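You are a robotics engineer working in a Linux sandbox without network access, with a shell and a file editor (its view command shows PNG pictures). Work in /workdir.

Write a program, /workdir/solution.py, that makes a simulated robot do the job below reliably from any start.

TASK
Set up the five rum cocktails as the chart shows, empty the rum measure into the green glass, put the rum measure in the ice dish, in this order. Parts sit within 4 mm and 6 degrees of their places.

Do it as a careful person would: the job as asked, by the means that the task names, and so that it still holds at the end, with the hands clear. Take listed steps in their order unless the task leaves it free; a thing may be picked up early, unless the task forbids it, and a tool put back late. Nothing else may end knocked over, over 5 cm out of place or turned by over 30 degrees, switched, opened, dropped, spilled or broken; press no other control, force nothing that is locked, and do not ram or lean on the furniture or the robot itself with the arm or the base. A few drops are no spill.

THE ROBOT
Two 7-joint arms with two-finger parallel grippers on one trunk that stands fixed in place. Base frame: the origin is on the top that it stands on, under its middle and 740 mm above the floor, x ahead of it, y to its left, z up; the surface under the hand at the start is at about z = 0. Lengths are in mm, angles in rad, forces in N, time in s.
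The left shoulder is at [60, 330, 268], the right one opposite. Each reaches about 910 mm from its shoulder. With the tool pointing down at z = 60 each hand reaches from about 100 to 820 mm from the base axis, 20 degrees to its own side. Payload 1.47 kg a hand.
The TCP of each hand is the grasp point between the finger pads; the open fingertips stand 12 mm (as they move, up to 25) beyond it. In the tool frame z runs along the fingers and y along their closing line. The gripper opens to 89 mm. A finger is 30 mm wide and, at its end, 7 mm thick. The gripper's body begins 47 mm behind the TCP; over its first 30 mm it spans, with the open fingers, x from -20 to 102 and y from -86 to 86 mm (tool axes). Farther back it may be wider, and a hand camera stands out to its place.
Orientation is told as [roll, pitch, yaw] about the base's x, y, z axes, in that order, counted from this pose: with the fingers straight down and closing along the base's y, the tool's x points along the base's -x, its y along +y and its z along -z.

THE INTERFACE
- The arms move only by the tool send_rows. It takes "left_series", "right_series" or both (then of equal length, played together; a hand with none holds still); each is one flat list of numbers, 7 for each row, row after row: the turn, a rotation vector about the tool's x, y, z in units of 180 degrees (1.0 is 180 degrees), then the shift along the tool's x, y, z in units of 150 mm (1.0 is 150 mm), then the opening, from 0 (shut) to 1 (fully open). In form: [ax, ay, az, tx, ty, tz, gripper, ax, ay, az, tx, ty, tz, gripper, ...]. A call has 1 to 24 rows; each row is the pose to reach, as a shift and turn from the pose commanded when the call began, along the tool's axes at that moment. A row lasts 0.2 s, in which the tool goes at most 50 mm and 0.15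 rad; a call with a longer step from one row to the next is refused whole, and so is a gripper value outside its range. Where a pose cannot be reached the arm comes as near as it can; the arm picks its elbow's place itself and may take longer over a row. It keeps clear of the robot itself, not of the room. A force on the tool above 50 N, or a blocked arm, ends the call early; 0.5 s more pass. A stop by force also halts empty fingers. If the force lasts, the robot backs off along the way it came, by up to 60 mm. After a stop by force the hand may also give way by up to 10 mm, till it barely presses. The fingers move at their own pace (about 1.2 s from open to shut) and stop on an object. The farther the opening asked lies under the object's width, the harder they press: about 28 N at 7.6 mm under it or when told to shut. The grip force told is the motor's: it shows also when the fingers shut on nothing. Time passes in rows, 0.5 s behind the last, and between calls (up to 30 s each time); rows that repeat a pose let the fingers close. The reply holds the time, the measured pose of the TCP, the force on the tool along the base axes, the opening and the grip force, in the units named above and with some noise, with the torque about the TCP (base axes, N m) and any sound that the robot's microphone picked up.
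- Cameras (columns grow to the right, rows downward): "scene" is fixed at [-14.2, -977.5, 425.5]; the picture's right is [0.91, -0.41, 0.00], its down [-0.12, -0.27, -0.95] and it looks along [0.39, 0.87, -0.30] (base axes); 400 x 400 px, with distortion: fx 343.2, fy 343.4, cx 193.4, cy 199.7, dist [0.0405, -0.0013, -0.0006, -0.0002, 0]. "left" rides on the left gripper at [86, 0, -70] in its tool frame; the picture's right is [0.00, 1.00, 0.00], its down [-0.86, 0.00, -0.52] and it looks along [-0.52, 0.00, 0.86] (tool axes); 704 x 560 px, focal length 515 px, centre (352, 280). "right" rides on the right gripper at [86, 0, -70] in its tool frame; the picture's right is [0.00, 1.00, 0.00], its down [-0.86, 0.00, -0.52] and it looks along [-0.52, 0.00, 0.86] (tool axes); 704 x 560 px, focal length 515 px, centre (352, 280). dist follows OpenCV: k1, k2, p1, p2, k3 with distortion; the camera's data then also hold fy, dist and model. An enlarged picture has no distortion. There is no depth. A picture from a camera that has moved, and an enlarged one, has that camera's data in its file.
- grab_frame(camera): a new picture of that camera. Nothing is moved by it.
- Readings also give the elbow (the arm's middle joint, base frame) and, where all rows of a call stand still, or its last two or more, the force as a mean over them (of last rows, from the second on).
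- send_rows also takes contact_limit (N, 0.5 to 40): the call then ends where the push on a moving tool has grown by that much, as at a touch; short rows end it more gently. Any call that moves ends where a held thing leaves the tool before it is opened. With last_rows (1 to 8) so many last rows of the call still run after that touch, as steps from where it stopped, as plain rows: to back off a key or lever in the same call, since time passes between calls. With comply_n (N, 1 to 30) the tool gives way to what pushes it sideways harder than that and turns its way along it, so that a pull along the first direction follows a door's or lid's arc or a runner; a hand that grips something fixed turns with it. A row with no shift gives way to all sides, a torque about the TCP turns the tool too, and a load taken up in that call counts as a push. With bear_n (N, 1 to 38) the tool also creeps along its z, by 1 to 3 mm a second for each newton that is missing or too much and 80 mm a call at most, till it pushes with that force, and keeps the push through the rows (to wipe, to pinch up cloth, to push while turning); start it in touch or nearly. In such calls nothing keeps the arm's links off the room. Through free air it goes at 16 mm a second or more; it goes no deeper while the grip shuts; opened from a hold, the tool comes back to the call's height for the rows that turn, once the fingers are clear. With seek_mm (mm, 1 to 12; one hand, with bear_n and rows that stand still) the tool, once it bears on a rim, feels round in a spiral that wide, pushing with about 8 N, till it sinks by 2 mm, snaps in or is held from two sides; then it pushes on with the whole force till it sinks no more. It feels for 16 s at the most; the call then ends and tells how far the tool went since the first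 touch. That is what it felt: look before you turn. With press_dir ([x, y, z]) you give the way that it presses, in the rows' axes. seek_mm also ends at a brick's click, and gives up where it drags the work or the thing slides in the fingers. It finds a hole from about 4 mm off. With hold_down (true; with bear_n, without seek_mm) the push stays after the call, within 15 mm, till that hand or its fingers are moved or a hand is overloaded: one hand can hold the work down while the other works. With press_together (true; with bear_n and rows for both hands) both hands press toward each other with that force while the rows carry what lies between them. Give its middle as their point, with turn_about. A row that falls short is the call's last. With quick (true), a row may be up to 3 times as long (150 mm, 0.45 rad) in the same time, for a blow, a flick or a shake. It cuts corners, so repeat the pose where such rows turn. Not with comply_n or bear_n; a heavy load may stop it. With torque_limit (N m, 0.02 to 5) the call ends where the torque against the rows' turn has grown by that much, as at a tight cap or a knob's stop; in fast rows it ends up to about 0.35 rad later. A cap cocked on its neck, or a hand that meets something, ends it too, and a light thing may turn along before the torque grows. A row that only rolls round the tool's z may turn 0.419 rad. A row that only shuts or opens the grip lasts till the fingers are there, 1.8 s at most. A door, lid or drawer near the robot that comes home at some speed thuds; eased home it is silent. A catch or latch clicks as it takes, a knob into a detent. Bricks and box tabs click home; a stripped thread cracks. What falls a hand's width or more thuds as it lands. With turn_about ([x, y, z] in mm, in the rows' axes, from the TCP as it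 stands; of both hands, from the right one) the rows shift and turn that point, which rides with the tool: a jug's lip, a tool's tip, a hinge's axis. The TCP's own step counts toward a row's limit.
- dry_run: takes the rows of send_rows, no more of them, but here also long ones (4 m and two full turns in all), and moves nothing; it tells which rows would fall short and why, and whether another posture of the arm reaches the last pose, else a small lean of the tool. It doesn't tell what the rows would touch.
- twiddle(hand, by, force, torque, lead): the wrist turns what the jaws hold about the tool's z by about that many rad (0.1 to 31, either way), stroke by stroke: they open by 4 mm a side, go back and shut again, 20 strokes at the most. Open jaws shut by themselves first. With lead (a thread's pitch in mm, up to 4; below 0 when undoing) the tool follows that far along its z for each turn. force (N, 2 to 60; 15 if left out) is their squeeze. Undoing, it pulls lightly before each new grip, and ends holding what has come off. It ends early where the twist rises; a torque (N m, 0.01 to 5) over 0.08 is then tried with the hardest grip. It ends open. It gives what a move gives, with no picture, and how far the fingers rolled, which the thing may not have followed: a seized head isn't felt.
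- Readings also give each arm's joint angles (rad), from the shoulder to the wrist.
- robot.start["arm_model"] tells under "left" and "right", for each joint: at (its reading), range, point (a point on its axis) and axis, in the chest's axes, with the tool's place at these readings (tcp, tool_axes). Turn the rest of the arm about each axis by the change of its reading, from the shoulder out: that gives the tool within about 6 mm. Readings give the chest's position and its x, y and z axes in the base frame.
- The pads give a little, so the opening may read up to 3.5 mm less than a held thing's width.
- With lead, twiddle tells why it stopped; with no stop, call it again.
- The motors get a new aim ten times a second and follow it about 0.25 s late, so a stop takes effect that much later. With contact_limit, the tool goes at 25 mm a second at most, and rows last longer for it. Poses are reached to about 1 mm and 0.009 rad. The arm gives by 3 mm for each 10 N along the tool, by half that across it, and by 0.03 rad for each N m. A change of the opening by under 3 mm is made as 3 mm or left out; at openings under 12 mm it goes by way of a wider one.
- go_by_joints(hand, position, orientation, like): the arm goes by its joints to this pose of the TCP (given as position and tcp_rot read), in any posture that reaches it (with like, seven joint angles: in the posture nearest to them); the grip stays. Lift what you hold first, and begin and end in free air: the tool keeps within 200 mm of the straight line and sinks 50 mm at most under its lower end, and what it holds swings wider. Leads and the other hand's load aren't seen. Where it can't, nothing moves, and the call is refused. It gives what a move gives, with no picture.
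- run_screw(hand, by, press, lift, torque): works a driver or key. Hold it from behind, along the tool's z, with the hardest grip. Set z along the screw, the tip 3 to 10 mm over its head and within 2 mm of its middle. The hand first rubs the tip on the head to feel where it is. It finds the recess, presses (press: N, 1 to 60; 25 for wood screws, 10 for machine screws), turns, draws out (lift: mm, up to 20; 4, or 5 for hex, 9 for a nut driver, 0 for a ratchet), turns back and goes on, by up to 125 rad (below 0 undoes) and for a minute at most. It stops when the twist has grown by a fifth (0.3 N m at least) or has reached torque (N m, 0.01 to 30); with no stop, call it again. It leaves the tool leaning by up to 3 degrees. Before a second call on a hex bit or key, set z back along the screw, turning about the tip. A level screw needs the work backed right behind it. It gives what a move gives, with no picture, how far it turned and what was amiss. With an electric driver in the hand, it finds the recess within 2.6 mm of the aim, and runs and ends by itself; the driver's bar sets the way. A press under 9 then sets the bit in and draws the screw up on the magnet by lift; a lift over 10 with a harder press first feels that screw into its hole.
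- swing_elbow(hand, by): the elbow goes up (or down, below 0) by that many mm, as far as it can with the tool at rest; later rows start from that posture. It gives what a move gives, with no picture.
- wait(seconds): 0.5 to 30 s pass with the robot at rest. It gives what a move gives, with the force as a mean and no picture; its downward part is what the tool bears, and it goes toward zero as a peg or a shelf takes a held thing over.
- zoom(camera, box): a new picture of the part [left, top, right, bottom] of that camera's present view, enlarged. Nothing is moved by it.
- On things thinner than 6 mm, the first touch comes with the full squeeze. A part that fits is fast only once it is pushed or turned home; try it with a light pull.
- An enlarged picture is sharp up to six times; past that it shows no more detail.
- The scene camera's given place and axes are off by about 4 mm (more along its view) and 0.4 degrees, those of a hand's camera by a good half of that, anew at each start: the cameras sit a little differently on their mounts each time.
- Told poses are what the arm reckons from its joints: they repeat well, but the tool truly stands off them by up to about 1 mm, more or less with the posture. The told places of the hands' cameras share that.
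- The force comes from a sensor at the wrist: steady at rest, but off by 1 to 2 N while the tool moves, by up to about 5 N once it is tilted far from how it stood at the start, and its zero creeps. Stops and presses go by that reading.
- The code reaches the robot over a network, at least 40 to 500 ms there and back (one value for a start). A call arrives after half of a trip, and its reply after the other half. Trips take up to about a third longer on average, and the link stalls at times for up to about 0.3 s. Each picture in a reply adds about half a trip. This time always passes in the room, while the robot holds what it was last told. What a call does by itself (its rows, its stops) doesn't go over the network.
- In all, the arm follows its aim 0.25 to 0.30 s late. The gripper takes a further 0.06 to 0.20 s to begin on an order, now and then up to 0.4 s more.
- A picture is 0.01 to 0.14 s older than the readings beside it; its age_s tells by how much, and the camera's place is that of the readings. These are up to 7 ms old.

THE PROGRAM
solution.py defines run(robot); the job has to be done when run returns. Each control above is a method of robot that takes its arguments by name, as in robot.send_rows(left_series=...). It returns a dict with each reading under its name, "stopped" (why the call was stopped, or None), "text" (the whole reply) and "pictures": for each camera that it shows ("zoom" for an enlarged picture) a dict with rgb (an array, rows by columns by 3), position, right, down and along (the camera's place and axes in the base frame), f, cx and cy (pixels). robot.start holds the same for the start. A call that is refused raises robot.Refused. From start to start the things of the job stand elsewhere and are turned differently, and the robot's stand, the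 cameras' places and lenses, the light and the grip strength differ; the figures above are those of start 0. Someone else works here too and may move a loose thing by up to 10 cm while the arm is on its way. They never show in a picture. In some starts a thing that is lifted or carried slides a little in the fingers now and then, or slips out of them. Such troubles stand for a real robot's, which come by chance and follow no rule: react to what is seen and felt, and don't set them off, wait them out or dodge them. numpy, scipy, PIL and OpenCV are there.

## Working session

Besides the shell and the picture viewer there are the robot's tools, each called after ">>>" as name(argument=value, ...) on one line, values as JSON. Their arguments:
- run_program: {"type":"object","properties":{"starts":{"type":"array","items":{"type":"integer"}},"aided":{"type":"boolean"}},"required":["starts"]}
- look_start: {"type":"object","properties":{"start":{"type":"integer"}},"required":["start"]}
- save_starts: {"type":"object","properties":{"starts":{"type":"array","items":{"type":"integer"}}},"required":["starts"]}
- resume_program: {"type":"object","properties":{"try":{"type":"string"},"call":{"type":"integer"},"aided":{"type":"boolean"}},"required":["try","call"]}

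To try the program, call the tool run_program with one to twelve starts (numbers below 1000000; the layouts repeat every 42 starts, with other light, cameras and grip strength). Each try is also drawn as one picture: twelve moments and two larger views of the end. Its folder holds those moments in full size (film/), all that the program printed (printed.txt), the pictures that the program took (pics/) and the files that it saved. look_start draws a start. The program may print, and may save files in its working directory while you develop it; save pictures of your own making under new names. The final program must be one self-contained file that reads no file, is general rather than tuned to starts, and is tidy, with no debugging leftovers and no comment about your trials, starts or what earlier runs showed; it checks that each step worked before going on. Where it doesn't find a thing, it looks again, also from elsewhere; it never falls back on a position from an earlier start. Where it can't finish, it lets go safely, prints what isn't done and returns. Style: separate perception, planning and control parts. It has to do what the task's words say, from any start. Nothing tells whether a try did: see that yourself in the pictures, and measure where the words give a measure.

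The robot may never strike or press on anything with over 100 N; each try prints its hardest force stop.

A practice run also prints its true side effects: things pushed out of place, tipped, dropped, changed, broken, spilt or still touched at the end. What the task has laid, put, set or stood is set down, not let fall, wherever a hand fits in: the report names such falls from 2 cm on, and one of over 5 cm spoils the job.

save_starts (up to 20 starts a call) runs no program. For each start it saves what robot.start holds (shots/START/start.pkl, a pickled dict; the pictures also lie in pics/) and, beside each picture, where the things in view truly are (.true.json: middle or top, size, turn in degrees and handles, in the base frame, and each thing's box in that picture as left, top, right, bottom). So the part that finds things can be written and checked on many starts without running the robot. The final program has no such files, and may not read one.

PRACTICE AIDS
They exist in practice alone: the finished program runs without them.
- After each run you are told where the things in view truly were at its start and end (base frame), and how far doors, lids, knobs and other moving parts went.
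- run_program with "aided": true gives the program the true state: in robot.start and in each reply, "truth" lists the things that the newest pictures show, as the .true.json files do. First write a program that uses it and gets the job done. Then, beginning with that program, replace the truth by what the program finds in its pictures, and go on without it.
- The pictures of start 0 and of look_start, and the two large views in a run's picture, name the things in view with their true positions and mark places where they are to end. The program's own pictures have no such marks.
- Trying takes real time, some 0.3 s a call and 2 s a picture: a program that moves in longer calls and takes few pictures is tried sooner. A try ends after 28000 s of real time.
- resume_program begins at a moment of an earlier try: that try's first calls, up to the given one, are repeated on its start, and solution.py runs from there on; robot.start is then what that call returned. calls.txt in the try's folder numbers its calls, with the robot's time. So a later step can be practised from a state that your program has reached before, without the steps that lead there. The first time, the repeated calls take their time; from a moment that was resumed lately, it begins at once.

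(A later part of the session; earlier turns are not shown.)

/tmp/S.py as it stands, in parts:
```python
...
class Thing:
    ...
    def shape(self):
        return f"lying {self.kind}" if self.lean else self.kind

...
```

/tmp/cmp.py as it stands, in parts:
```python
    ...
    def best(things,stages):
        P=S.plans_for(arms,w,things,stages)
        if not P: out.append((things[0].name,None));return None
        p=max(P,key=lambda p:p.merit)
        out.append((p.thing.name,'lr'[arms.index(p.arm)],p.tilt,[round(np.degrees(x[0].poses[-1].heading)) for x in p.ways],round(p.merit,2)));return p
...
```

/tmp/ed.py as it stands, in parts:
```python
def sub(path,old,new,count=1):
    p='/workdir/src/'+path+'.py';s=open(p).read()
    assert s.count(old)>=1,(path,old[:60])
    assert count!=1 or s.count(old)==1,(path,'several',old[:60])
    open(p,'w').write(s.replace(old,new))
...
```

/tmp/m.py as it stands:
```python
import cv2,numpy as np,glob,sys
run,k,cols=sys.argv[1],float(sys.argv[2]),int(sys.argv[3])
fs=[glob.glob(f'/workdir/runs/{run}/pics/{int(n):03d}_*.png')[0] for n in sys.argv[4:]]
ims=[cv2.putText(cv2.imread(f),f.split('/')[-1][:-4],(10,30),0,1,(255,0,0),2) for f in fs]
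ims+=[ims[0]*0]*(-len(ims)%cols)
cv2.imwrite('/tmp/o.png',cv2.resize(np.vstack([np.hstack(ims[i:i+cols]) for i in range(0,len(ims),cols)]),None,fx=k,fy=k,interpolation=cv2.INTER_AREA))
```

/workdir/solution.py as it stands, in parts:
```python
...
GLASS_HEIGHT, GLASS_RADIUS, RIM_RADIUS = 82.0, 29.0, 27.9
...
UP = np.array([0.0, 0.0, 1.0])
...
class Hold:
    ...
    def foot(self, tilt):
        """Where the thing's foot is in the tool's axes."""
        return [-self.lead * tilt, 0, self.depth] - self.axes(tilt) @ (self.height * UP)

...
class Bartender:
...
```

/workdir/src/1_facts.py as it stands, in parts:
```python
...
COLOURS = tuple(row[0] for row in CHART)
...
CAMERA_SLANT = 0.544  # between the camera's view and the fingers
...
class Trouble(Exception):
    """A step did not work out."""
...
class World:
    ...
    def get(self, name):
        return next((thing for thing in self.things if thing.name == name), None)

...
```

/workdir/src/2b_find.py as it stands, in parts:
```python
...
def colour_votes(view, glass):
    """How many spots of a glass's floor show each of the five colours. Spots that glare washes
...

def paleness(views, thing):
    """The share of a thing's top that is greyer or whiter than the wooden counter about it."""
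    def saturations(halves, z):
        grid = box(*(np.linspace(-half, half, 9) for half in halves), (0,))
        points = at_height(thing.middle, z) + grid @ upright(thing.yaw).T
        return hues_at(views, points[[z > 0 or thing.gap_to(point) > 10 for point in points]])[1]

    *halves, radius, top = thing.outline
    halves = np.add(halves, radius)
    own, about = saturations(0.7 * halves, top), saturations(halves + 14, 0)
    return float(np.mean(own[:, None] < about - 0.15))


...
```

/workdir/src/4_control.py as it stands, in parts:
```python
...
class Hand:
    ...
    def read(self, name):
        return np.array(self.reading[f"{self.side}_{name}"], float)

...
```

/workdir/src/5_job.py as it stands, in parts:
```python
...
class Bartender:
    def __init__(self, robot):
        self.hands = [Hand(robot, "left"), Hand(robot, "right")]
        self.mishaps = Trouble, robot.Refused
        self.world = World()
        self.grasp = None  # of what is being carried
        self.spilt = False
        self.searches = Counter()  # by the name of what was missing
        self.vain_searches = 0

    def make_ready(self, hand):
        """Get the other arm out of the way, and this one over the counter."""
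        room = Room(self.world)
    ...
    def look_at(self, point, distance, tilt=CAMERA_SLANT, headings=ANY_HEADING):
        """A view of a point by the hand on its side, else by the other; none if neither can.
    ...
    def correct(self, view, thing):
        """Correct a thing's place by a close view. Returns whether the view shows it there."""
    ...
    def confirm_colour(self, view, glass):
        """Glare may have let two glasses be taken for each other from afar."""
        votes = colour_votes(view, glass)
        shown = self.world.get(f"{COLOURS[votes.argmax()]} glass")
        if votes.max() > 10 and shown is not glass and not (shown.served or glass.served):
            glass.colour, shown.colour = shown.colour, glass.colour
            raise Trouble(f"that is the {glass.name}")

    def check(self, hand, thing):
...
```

View /tmp/o.png

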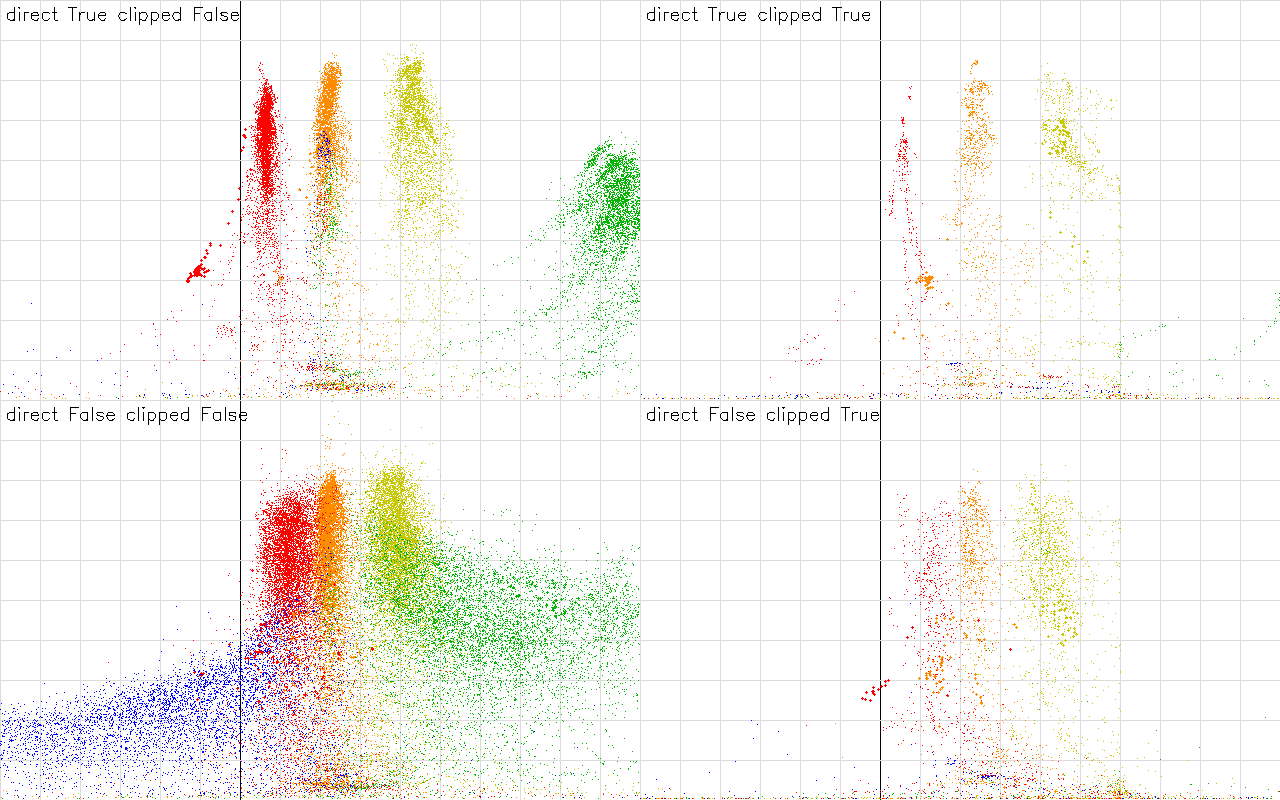

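View /workdir/runs/055_start400/film.png

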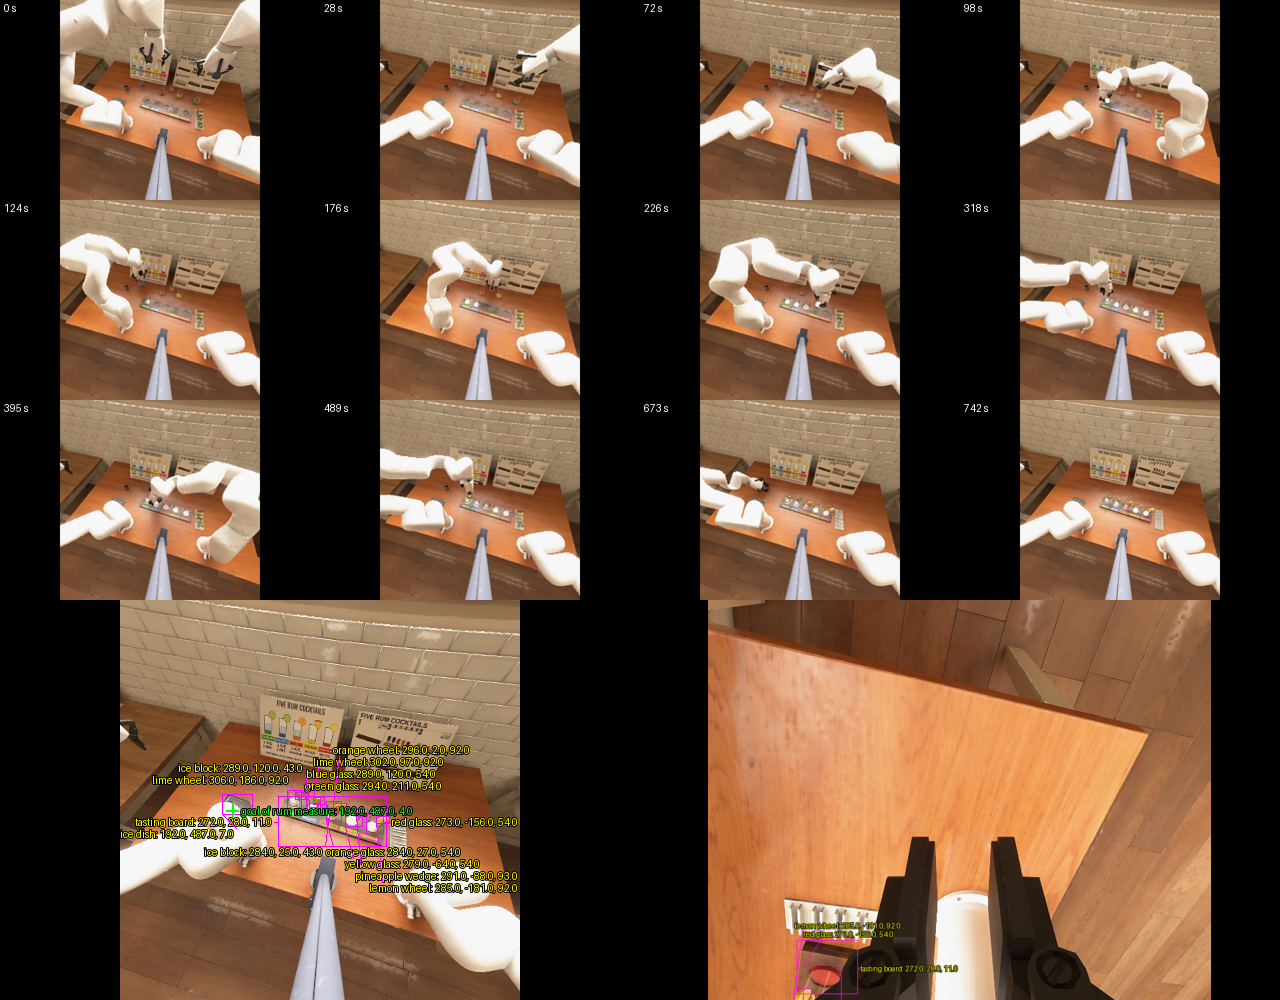

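```bash
cd /workdir && ls runs/055_start400/film; grep -n "left the\|stopped" runs/055_start400/calls.txt | head; wc -l runs/055_start400/calls.txt; ls runs/055_start400/pics/*.png | sed 's/.*\///' | tr '\n' ' '; cat src/9_dev.py | head -120; cat tools/build.py
```

```text
00_0s.png
01_28s.png
02_72s.png
03_98s.png
04_124s.png
05_176s.png
06_226s.png
07_318s.png
08_395s.png
09_489s.png
10_673s.png
11_742s.png
509 runs/055_start400/calls.txt
000_left.png 000_right.png 000_scene.png 005_left.png 009_left.png 013_left.png 016_left.png 023_right.png 027_right.png 031_right.png 034_right.png 042_right.png 044_right.png 058_right.png 065_right.png 067_right.png 077_right.png 078_right.png 081_right.png 082_right.png 089_right.png 102_left.png 105_left.png 116_left.png 117_left.png 119_left.png 120_left.png 130_left.png 138_left.png 140_left.png 150_left.png 151_left.png 154_left.png 155_left.png 163_left.png 170_left.png 172_left.png 183_left.png 184_left.png 186_left.png 187_left.png 194_left.png 201_left.png 203_left.png 213_left.png 214_left.png 217_left.png 218_left.png 225_left.png 234_left.png 236_left.png 246_left.png 248_left.png 254_left.png 258_left.png 265_left.png 267_left.png 279_left.png 281_left.png 287_left.png 292_left.png 302_right.png 304_right.png 316_right.png 327_left.png 329_left.png 338_left.png 340_left.png 346_left.png 350_left.png 356_left.png 358_left.png 369_left.png 371_left.png 379_left.png 391_right.png 393_right.png 402_right.png 404_right.png 414_right.png 426_left.png 428_left.png 437_left.png 439_left.png 448_left.png 455_left.png 457_left.png 466_left.png 469_left.png 476_left.png 483_left.png 485_left.png 494_left.png 497_left.png 506_left.png 514_left.png 516_left.png 525_left.png 526_left.png 533_left.png 539_left.png 540_left.png 542_left.png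 543_left.png 551_left.png 555_left.png 

# ---- development logging
import pickle as _pickle, time as _time, traceback as _tb, dataclasses as _dc, copy as _copy
_run = run
_RESUME = None
_GAIN = None
class _Log:
    def __init__(s, robot):
        s._r=robot; s.start=robot.start; s.Refused=robot.Refused; s.log=[]; s.n=0; s.t0=_time.time(); s.spent={}
    def __getattr__(s,name):
        def call(**kw):
            t=_time.time()
            try: r=getattr(s._r,name)(**kw)
            except s.Refused as x: print('REFUSED',name,str(x)[:150]); raise
            s.n+=1
            if _GAIN and name=='grab_frame':
                for p in r['pictures'].values():
                    im=p['rgb'].astype(np.float32)*_GAIN[0]
                    if _GAIN[1]: im=cv2.GaussianBlur(im,(0,0),_GAIN[1])
                    p['rgb']=np.clip(im+np.random.default_rng(s.n).normal(0,_GAIN[2],im.shape),0,255).astype(np.uint8)
            s.spent[name]=s.spent.get(name,0)+_time.time()-t
            e={k:v for k,v in r.items() if k not in('pictures','text')}
            e['call']=name; e['kw']=kw; e['n']=s.n
            e['stack']=[(f.name,f.lineno) for f in _tb.extract_stack() if 'solution' in f.filename][2:-1]
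            if name=='dry_run' or r.get('stopped'): e['text']=r['text']
            e['pics']={c:{k:v for k,v in p.items() if k!='rgb'} for c,p in r.get('pictures',{}).items()}
            s.log.append(e)
            if r.get('stopped') and 'as much as was asked' not in r['stopped']: print('STOP',r['stopped'])
            for k in r:
                if 'sound' in k or 'heard' in k or 'micro' in k: print('SOUND',k,r[k])
            if name=='dry_run' and 'short' in r['text']: print('DRY',r['text'][r['text'].find('('):][:70])
            return r
        return call
def _freeze(b):
    return dict(things=[_dc.asdict(t) for t in b.world.things],last={k:_dc.asdict(t) for k,t in b.world.last_seen.items()},poured=b.world.measure_empty,
        hands=[dict(cam=_dc.asdict(h.camera),told=_dc.asdict(h.told_camera),**{k:getattr(h,k) for k in('opening','parked','aim_place','aim_axes')}) for h in b.hands])
def _thaw(b,res):
    b.world.things=[Thing(**t) for t in res['things']]; b.world.last_seen={k:Thing(**t) for k,t in res['last'].items()}; b.world.measure_empty=res['poured']
    for h,d in zip(b.hands,res['hands']):
        h.camera=Camera(**d.pop('cam')); h.told_camera=Camera(**d.pop('told')); h.finger_pictures=[0]*9; h.__dict__.update(d)
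def run(robot):
    import builtins,sys
    np.set_printoptions(precision=2,suppress=True)
    L=_Log(robot); out=[]; pr=builtins.print; points=[]; res=_pickle.loads(_RESUME) if _RESUME else None; live=[not res]
    if res:
        L.start={**res['start'],**robot.start}; L.n=res['n']
        L.start['pictures']={k:dict(rgb=0,position=np.zeros(3),right=UP,down=UP,along=UP,f=1,cx=0,cy=0) for k in('left','right')}
    f=Bartender.attempt
    def g(self,step,*a):
        key=(step.__name__,a)
        if not live[0]:
            if key!=res['key']: return True
            live[0]=True; _thaw(self,res)
        points.append(_copy.deepcopy(dict(n=L.n,key=key,**_freeze(self))))
        print('==',key[0],*a[:1])
        return f(self,step,*a)
    Bartender.attempt=g
    builtins.print=lambda *a,**k: out.append(f'[{L.n}] '+' '.join(str(x) for x in a))
    try: _run(L)
    except Exception: out.append('EXC '+' < '.join(f'{f.name}:{f.lineno}' for f in _tb.extract_tb(sys.exc_info()[2])[:1:-1])[:300]+' '+repr(sys.exc_info()[1]))
    finally:
        builtins.print=pr
        out.append(f'real {_time.time()-L.t0:.0f}s '+str({k:round(v) for k,v in L.spent.items()}))
        open('log.txt','w').write('\n'.join(out)+'\n')
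        print('\n'.join(o[:200] for o in [o for o in out[:-2] if 'Trouble' in o or 'STOP' in o][:3]+out[-2:-1]))
        _pickle.dump({'start':{k:v for k,v in L.start.items() if k!='pictures'},'log':L.log,'points':points},open('log.pkl','wb'))
_DROPS = None
_ONLY = None
def _sabotage():
    rng=[None]; count={}
    go=Bartender.go_on; ins=Grasp.insert; att=Bartender.attempt
    def drop(g,route):
        h=g.hand
        w=h.opening; h.opening=min(g.hold.width+12,88); h.follow(route or [h.pose]*1); h.set_opening(h.opening); h.rest(0.5); h.rise(); h.set_opening(w)
        print('DROP',g.thing.name,h.in_base(g.foot)); raise Trouble('practice drop')
    def due(g):
        if rng[0] is None: rng[0]=np.random.default_rng(int(abs(g.hand.robot.start['left_position'][0])*10)+_DROPS.get('seed',0))
        n=g.thing.name
        if n not in count: count[n]=rng[0].random()<_DROPS.get(g.thing.kind,0) and rng[0].choice(['way','way','way','seat'] if g.thing.kind=='glass' else ['way'])
        return count[n]
    def go_on(self,g,**k):
        if self.grasp is g and not g.thing.lean and due(g)=='way' and (g.thing.kind!='measure' or self.world.measure_empty):
            count[g.thing.name]=False
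            way,route=g.hand.find_route(g.ways[0],Room(self.world,[g.thing]))
            k=int(rng[0].integers(1,len(route)))
            if _DROPS.get('tip'):
                clear=lambda p:min(t.gap_to(p.place) for t in self.world.things if t is not g.thing)
                spot=resting_places(g.hand.arm,self.world,g.thing,True,route[k].place+[*rng[0].normal(0,60,2),0])[1]
                P=[Pose(at_height(spot.foot,200),h,-0.2*np.sign(g.tilt)) for h in ANY_HEADING]
                W=rank(g.hand.arm,Room(self.world,[g.thing]),[[p,p.raised_to(110)] for p in P],60)
                ps=g.hand.travel([W[i] for i in rng[0].permutation(len(W))],Room(self.world,[g.thing])); g.hand.follow(ps[1:]); drop(g,None)
            g.hand.follow(route[:k]); drop(g,route[k:k+1])
        return go(self,g,**k)
    def insert(g,*a):
        if due(g)=='seat':
            count[g.thing.name]=False; g.hand.shift(np.array([*rng[0].normal(0,6,2),rng[0].uniform(0,25)])); drop(g,None)
        return ins(g,*a)
    Bartender.go_on=go_on; Grasp.insert=insert
    if _ONLY: Bartender.attempt=lambda self,step,*a: att(self,step,*a) if step.__name__ in _ONLY else True
if _DROPS: _sabotage()
_LOST = None
if _LOST:
    _att=Bartender.attempt
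    def _lose(self,step,*a):
        w=self.world; rng=np.random.default_rng(int(abs(self.hands[0].robot.start['left_position'][0])*10))
        for name,key in _LOST:
            when=rng.choice(key[1:]); by=rng.uniform(40,100)*bearing(rng.uniform(0,7))
            if (step.__name__,*a[:1])==(key[0],when):
                t=w.get(name); w.move(t,replace(t,foot=t.foot+by)); w.forget(t); print('LOSE',name,by)
        return _att(self,step,*a)
    Bartender.attempt=_lose
"""build.py stub|dev|final [out] [RUNDIR CALL]  (resume at the step that began after CALL)"""
import sys,pickle
mode=sys.argv[1]
parts={'dev':['1_facts','2a_core','2b_find','3_planning','4_control','5_job','9_dev'],
       'final':['1_facts','2a_core','2b_find','3_planning','4_control','5_job']}[mode]
out=sys.argv[2] if len(sys.argv)>2 and sys.argv[2]!='-' else '/workdir/solution.py'
s=''.join(open(f'/workdir/src/{p}.py').read() for p in parts)
if mode=='final': s=''.join(l for l in s.splitlines(True) if '#dev' not in l)
if len(sys.argv)>3:
    d=pickle.load(open(sys.argv[3]+'/log.pkl','rb'))
    p=[p for p in d['points'] if p['n']==int(sys.argv[4])][0]
    p['start']={k:d['start'][k] for k in('arm_model','chest position')}
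    s=s.replace('_RESUME = None','_RESUME = '+repr(pickle.dumps(p)))
open(out,'w').write(s)
```

```bash
cd /workdir && python3 /tmp/m.py 055_start400 0.45 4 42 44 58 65 302 304 316 327 329 338 340 346; cp /tmp/o.png /tmp/o1.png; cat > /tmp/ends.py <<'E'
import sys,glob,cv2,numpy as np
rows=[]
for run in sorted(glob.glob(f'/workdir/runs/{sys.argv[1]}_start*')):
    P=sorted(glob.glob(run+'/pics/*.png'),key=lambda p:int(p.split('/')[-1].split('_')[0]))
    f=sorted(glob.glob(run+'/film/*.png'))[-1]
    ims=[cv2.imread(p) for p in (P[-1],)]+[cv2.imread(f)]
    ims=[cv2.resize(i,(int(i.shape[1]*280/i.shape[0]),280),interpolation=cv2.INTER_AREA) for i in ims]
    im=np.hstack(ims);cv2.putText(im,run.split('/')[-1],(5,18),0,.6,(255,0,0),2);rows.append(im)
rows+=[rows[0]*0]*(len(rows)%2)
cv2.imwrite('/tmp/o2.png',np.vstack([np.hstack(rows[i:i+2]) for i in range(0,len(rows),2)]))
E
python3 /tmp/ends.py 055
```

```text
(no output)
```

View /tmp/o1.png

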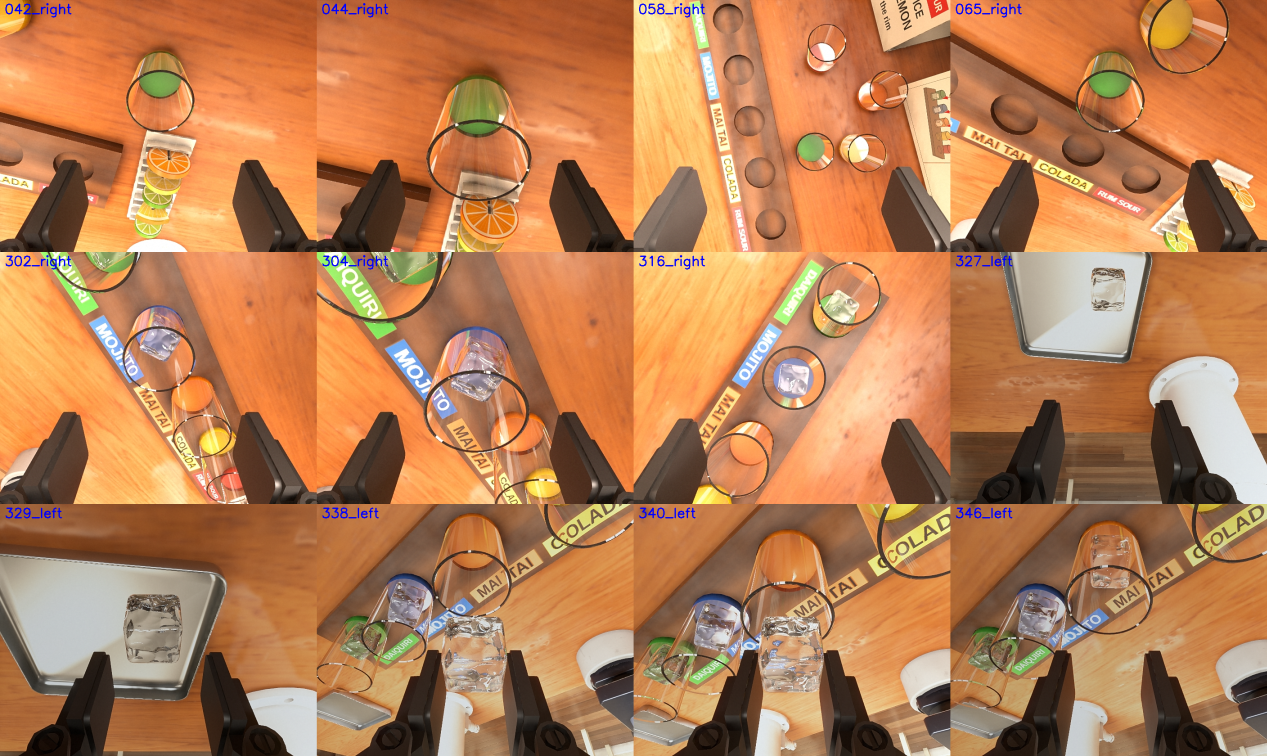

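View /tmp/o2.png

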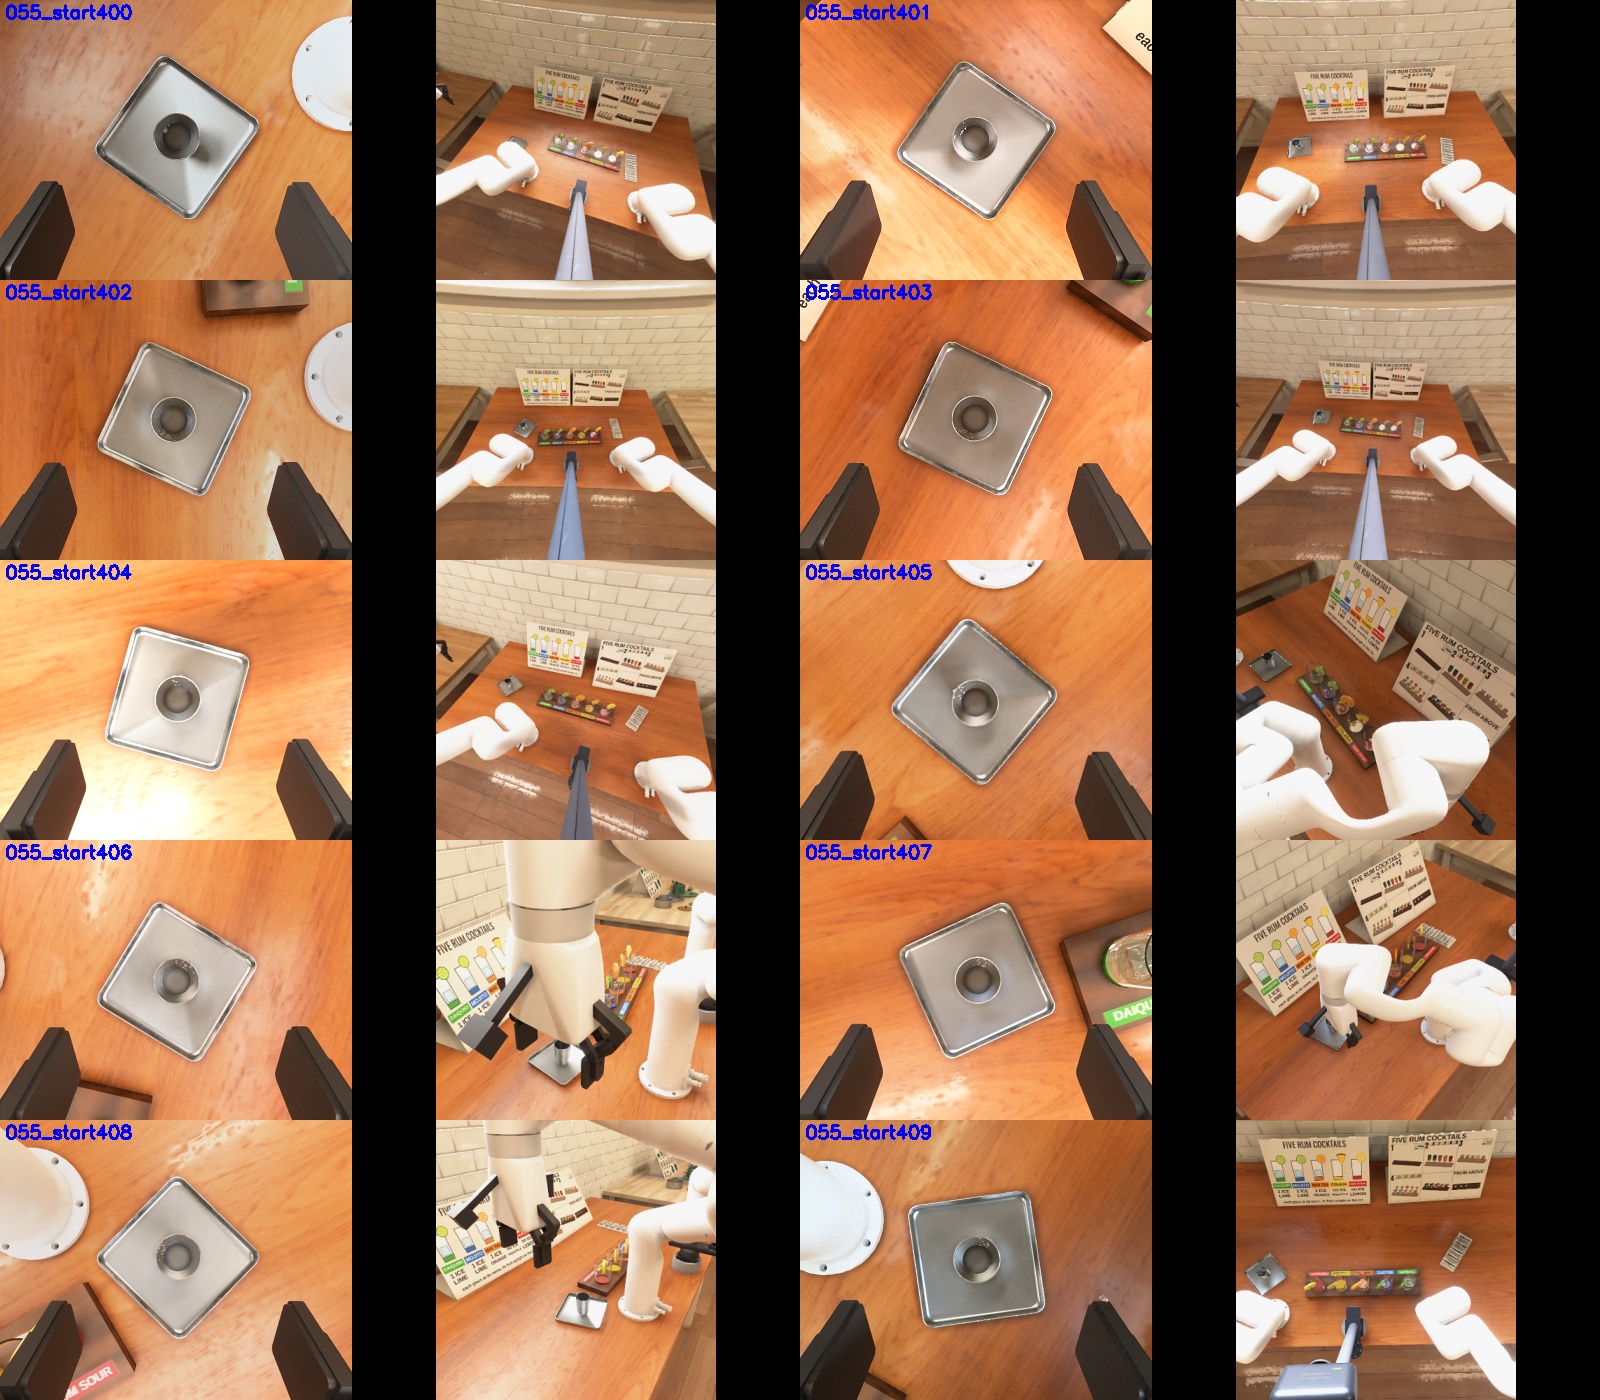

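```bash
cd /workdir && cp -r src src_bak11 && cat /tmp/ed.py && cat > /tmp/e_col.py <<'E'
exec(open('/tmp/ed.py').read())
sub('5_job','''        """Glare may have let two glasses be taken for each other from afar."""
        votes = colour_votes(view, glass)
        shown = self.world.get(f"{COLOURS[votes.argmax()]} glass")
        if votes.max() > 10 and shown is not glass and not (shown.served or glass.served):
            glass.colour, shown.colour = shown.colour, glass.colour
            raise Trouble(f"that is the {glass.name}")
''','''        """Glare shifts hues. If a close view shows another glass's colour, both glasses are
        looked at from several sides, and get the colours that suit them best."""
        votes = colour_votes(view, glass)
        other = self.world.get(f"{COLOURS[votes.argmax()]} glass")
        pair = {glass.colour, other.colour}
        settled = other is glass or other.served or glass.served or pair in self.compared
        if votes.max() > 10 and not settled:
            if self.leaning(glass, other.colour) + self.leaning(other, glass.colour) > 0:
                glass.colour, other.colour = other.colour, glass.colour
            self.compared.append(pair)
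            raise Trouble(f"the {glass.name} had to be told from the {other.name}")

    def leaning(self, glass, colour):
        """How much more a glass looks like a colour than like the one that it is taken for."""
        views = [view for tilt in (0.15, CAMERA_SLANT, 0.9)
                 for view in self.look_at(glass.foot, 290, tilt) if self.correct(view, glass)]
        likeness = colour_likeness(views, glass)
        print("  likeness", glass.name, len(views), likeness, [colour_votes(v, glass).round().tolist() for v in views])  #dev
        return likeness[colour] - likeness[glass.colour]
''')
sub('5_job','''        self.vain_searches = 0

''','''        self.vain_searches = 0
        self.compared = []  # the pairs of colours whose glasses have been told apart close up

''')
sub('2b_find','''def paleness(views, thing):''','''def colour_likeness(views, glass):
    """How much a glass looks like each colour, from 0 to 1; all alike if nothing shows."""
    votes = sum((colour_votes(view, glass) for view in views), np.ones(len(COLOURS)))
    return dict(zip(COLOURS, np.sqrt(votes / votes.sum())))


def paleness(views, thing):''')
E
python3 /tmp/e_col.py; grep -n "def ways_to_look" -A28 src/3_planning.py; grep -n "def in_sight" -A16 src/2b_find.py; grep -n "^def locate" -A40 src/2b_find.py; grep -n "GLASS_HEIGHT\b.*=\|CAMERA_SLANT =\|RIM_RADIUS.*=" src/1_facts.py; python3 - <<'E'
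import cv2,glob
P=sorted(glob.glob('/workdir/runs/055_start409/pics/*.png'));im=cv2.imread(P[-1]);cv2.imwrite('/tmp/o.png',cv2.resize(im[280:460,500:704],None,fx=4,fy=4,interpolation=cv2.INTER_CUBIC))
E
```

```text
def sub(path,old,new,count=1):
    p='/workdir/src/'+path+'.py';s=open(p).read()
    assert s.count(old)>=1,(path,old[:60])
    assert count!=1 or s.count(old)==1,(path,'several',old[:60])
    open(p,'w').write(s.replace(old,new))
def between(path,a,b,new):
    p='/workdir/src/'+path+'.py';s=open(p).read()
    i=s.index(a);j=s.index(b,i) if b else len(s)
    open(p,'w').write(s[:i]+new+s[j:])
266:def ways_to_look(arm, room, point, distance, tilt, headings):
267-    """The ways to hold the camera so that it has a point in the middle of its picture."""
268-    ahead = CAMERA_PLACE + distance * np.array([-np.sin(CAMERA_SLANT), 0, np.cos(CAMERA_SLANT)])
269-    poses = [aimed(heading, tilt).bringing(ahead, point) for heading in headings]
270-    return rank(arm, room, [[pose] for pose in poses if pose.place[2] > CARRY_HEIGHT], FULL_OPENING)
271-
272-
273-def hovering(pose, opening, top):
274-    """The pose straight over another one at which all of the hand is just clear of a height."""
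275-    spheres = spheres_at([pose], hand_spheres(opening))[0]
276-    return pose.shifted((top + 12 - (spheres[:, 2] - spheres[:, 3]).min()) * UP)
277-
278-
279-def ice_release(glass, tilt):
280-    """Where the foot of a held ice block is when the fingers are just over the glass's rim."""
281-    hold = holds_for("ice")[0]
282-    corner = (FINGER_WIDTH / 2 - hold.lead * abs(tilt)) * np.sin(abs(tilt))
283-    return glass.foot + (GLASS_HEIGHT + 1.5 + corner - hold.height) * UP
284-
285-
286-def fruit_seat(glass, kind, yaw):
287-    """Where the foot of a piece of fruit is when its slit sits on the glass's rim."""
288-    return glass.foot + SLIT_RADIUS * bearing(yaw) + (GLASS_HEIGHT - FRUIT_SIZES[kind][2]) * UP
289-
290-
291-class Groping:
292-    """Where to aim next while a thing keeps landing on the edge of its seat. The seat lies at
293-    one of the offsets, likely within `spread`, and takes the thing from up to `play` away."""
294-
492:def in_sight(view, thing):
493-    """Whether a view would show enough of a thing's outline to locate it."""
494-    share = np.mean(view.sample(view.clear, view.project(outline_in(view, thing))) > 0.99)
495-    return share >= (0.08 if thing.kind == "board" else 0.3)
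496-
497-
498-def dazzled(view, thing):
499-    """Whether glare washes out the thing's place, as where the dish mirrors a lamp."""
500-    return np.mean(colours_at([view], outline_in(view, thing)).min(1) > 235) > 0.35
501-
502-
503-def close_fits(view, thing):
504-    """Fits of a thing to a close view, from the starts that suit it."""
505-    if thing.kind in FRUIT_SIZES:  # a wide search would slide along a slice seen edge on
506-        return [fit_thing(view, replace(thing, foot=thing.point(*shift)))
507-                for shift in box((0, -2, 2), (0, -1.5, 1.5), (0,))]
508-    if thing.kind in ("board", "dish", "rack"):
522:def locate(view, thing):
523-    """The thing as a close view shows it, or None if it is not about where it should be. A fit
524-    that lands just where it was expected needs less support."""
525-    fit = max(close_fits(view, thing), key=lambda fit: fit.support)
526-    found = replace(thing, foot=at_height(fit.origin, thing.foot[2]), yaw=yaw_of(fit.axes))
527-    alike = True
528-    if thing.kind == "ice" and (thing.served or fit.visible > 0.6):
529-        # Glare may leave nothing of a block but its outline.
530-        alike = fit.support > 0.45 or sparkle_of([view], found) > (0.5 if thing.served else 0.12)
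531-    elif thing.lean:
532-        alike = stands_out([view], found) > 0.3
533-        print("  stands out", round(stands_out([view], found), 2))  #dev
534-    print("  loc", thing.name, fit.origin - thing.foot, round(np.degrees(wrap(found.yaw - thing.yaw)), 1), f"s{fit.support:.2f} m{sparkle_of([view], found):.2f} v{fit.visible:.2f}")  #dev
535-    bar = FOUND_CLOSE_UP[thing.kind] * (0.8 if level_distance(found.foot, thing.foot) < 1.5 else 1)
536-    return found if fit.support >= bar and alike else None
537-
538-
539-def ice_yaw(view, block):
540-    """The turn of a block in a glass, from straight above. Its pale corners, reaching out over
541-    the coloured floor, tell that better than its bumpy outline."""
542-    angles, radii = np.arange(144) * np.pi / 72, np.linspace(17, 20, 9)
543-    spots = block.point(0, 0, ICE_SIDE - 3) + radii[:, None, None] * bearing(angles)
544-    colours = view.sample(view.rgb, view.project(spots))
545-    saturation = cv2.cvtColor(colours / 255, cv2.COLOR_RGB2HSV)[..., 1]
546-    turn = wrap(np.angle((saturation * np.exp(4j * angles)).sum()) / 4 - block.yaw, np.pi / 2)
547-    return block.yaw + turn if abs(turn) < np.radians(8) else block.yaw
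548-
549-
550-def held_fit(view, kind, foot, axes, full):
551-    """Fit a glass or the measure that is held, given how it sat before (in the tool's axes).
552-    It can only have slid between the pads and turned about their closing line. If it is full,
553-    its floor is hidden, and a turn does not show."""
554-    rim = MODELS[kind][1] * UP
555-    edges, turns = (MODELS[kind][0], ()) if full else (MODELS[kind][0] + FLOORS[kind], (-0.1, 0.1))
556-    solids = [(corners - rim, shade) for corners, shade in edges]
557-    leeway = (2, 0.7, 2, 0.02, 0 if full else 0.06, 0)
558-
559-    def from_start(slide, turn):
560-        turned = view.tool @ axes @ Rotation.from_rotvec([0, turn, 0]).as_matrix()
561-        origin = view.tcp + view.tool @ (foot + axes @ (rim + slide))
562-        return align(view, solids, origin, turned, leeway, (8, 4, 2))
39:GLASS_HEIGHT, GLASS_RADIUS, RIM_RADIUS = 82.0, 29.0, 27.9
64:CAMERA_SLANT = 0.544  # between the camera's view and the fingers
```

View /tmp/o.png

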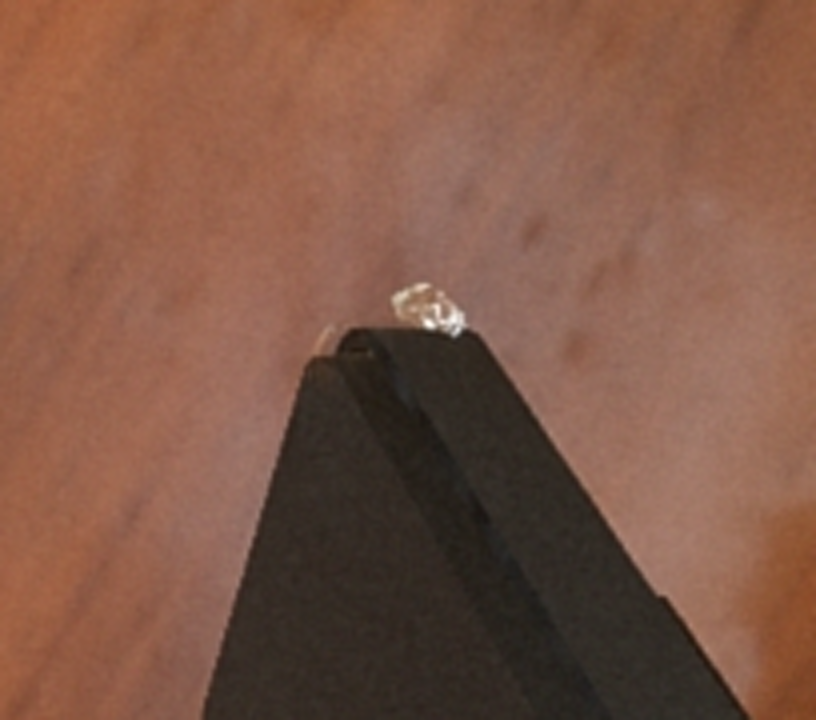

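```bash
cd /workdir && L=$(ls runs/055_start409/pics/*.png | sed 's/.*\///; s/_.*//' | sort -n | tail -12 | tr '\n' ' '); echo $L; python3 /tmp/m.py 055_start409 0.55 4 $L; grep -n "CARRY_HEIGHT.*=\|^GENTLY" src/*.py; grep -n "def ways_to_pour" -A50 src/3_planning.py
```

```text
537 541 542 544 545 554 558 563 565 570 578 582
src/3_planning.py:7:CARRY_HEIGHT = 190.0  # of the TCP; what hangs from the hand then clears every garnish
src/4_control.py:10:GENTLY = dict(step=18.0, turn=0.09)
322:def ways_to_pour(arm, room, hold, tilt, glass):
323-    """The hand swings over from the tilt that it has. Tipping a little askew, it passes
324-    beside the upright, which helps near a column."""
325-    foot, level = hold.foot(tilt), aimed(0, tilt).axes
326-    load = [(*(foot + level.T @ [*(radius - 5) * bearing(angle)[:2], z]), 5)
327-            for radius, z in ((MEASURE_FOOT_RADIUS, 4), (19, 28), (MEASURE_RADIUS, 52))
328-            for angle in ANY_HEADING[::3]]
329-    spheres = np.vstack([hand_spheres(hold.width), load])
330-    ways = []
331-    for skew in (0, 0.3, -0.3, 0.55, -0.55):
332-        candidates = []
333-        for heading in ANY_HEADING:
334-            onward = -np.sign(tilt) * bearing(heading + skew)
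335-            poses = pouring(foot, aimed(heading, tilt), onward, glass)
336-            lift = max(8 - room.gap(spheres_at(poses, spheres)).min(), 0)
337-            if lift < 16:
338-                candidates.append([pose.shifted(lift * UP) for pose in poses])
339-        for way in rank(arm, room, candidates, hold.width, np.array(load)):
340-            ways.append(Way(way.poses, way.merit - 0.5 * abs(skew)))
341-    return sorted(ways, key=lambda way: -way.merit)
342-
343-
344-@dataclass
345-class Plan:
346-    """Which thing to take, with which arm and how, and the ways for each stage from the pick on."""
347-
348-    arm: Arm
349-    thing: Thing
350-    hold: Hold
351-    tilt: float
352-    ways: list
353-
354-    @property
355-    def merit(self):
356-        detour = self.thing.lean != 0 and not self.hold.can_stand(self.tilt)
357-        cost = abs(abs(self.tilt) - self.hold.tilts[0]) + self.hold.cost + detour
358-        return min(stage[0].merit for stage in self.ways) - cost
359-
360-
361-def plans_for(arms, world, things, stages):
362-    """The plans for taking one of the things that leave all the later stages in reach too.
363-    A stage maps an arm, a room, a hold and a tilt to ways."""
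364-    holds, plans = holds_for(things[0].shape, world.measure_empty), []
365-    grips = [(hold, tilt) for hold in holds for tilt in hold.tilts]
366-    for (hold, tilt), thing, arm in product(grips, things, arms):
367-        room = Room(world, [thing])
368-        ways = [ways_onto(arm, room, hold, tilt, thing)]
369-        for stage in stages:
370-            ways.append(ways[-1] and stage(arm, room, hold, tilt))
371-        if all(ways):
372-            plans.append(Plan(arm, thing, hold, tilt, ways))
```

View /tmp/o.png

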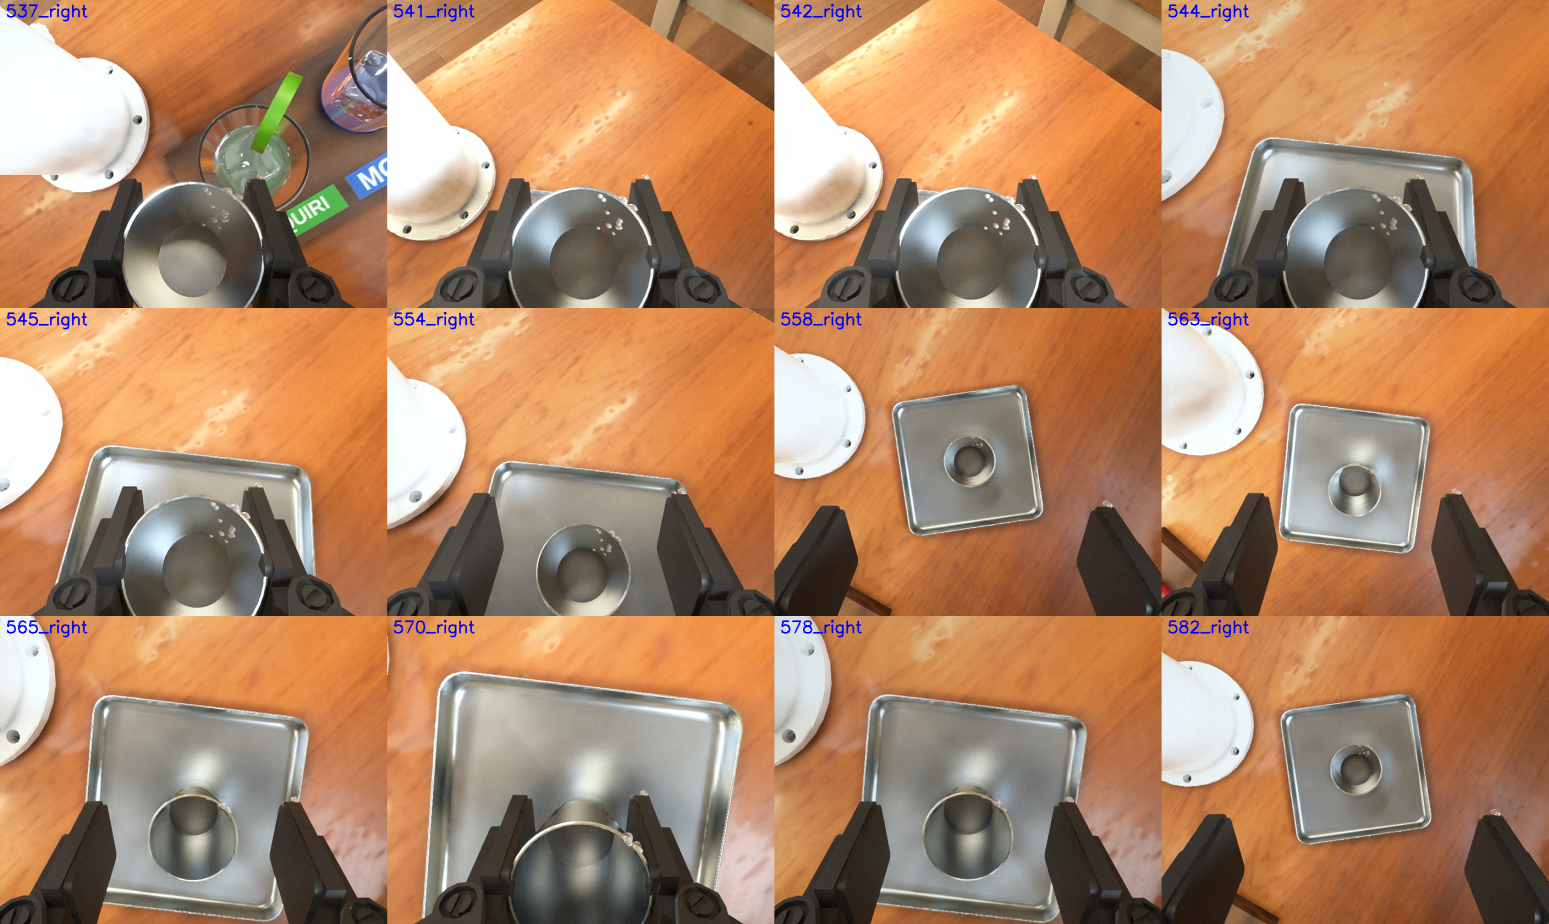

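```bash
cd /workdir && cat > /tmp/e_col2.py <<'E'
exec(open('/tmp/ed.py').read())
sub('5_job','''        views = [view for tilt in (0.15, CAMERA_SLANT, 0.9)
                 for view in self.look_at(glass.foot, 290, tilt) if self.correct(view, glass)]
''','''        views = [view for tilt in (0.2, CAMERA_SLANT, 0.9)
                 for view in self.look_at(glass.foot + GLASS_HEIGHT * UP, 245, tilt)
                 if self.correct(view, glass)]
''')
E
python3 /tmp/e_col2.py && python3 tools/build.py dev && cat >> solution.py <<'E'
_a0=Bartender.attempt
Bartender.attempt=lambda self,step,*a: _a0(self,step,*a) if step.__name__ in ('place_glass',) else True
_f0=Bartender.find
def _find(self,*names):
    _f0(self,*names)
    if not hasattr(self,'mixed'):
        self.mixed=True
        w=self.world
        k=int(abs(self.hands[0].robot.start['left_position'][0])*10)%3
        o=w.get('orange glass')
        if np.hypot(*(o.foot[:2]-(479,221)))<8: return
        pair=[('orange','red'),('orange','yellow'),('green','yellow')][k]
        a,b=(w.get(c+' glass') for c in pair);a.colour,b.colour=b.colour,a.colour;print('Trouble MIXED',pair)
Bartender.find=_find
E
python3 -c "import solution"
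```

```text
(no output)
```

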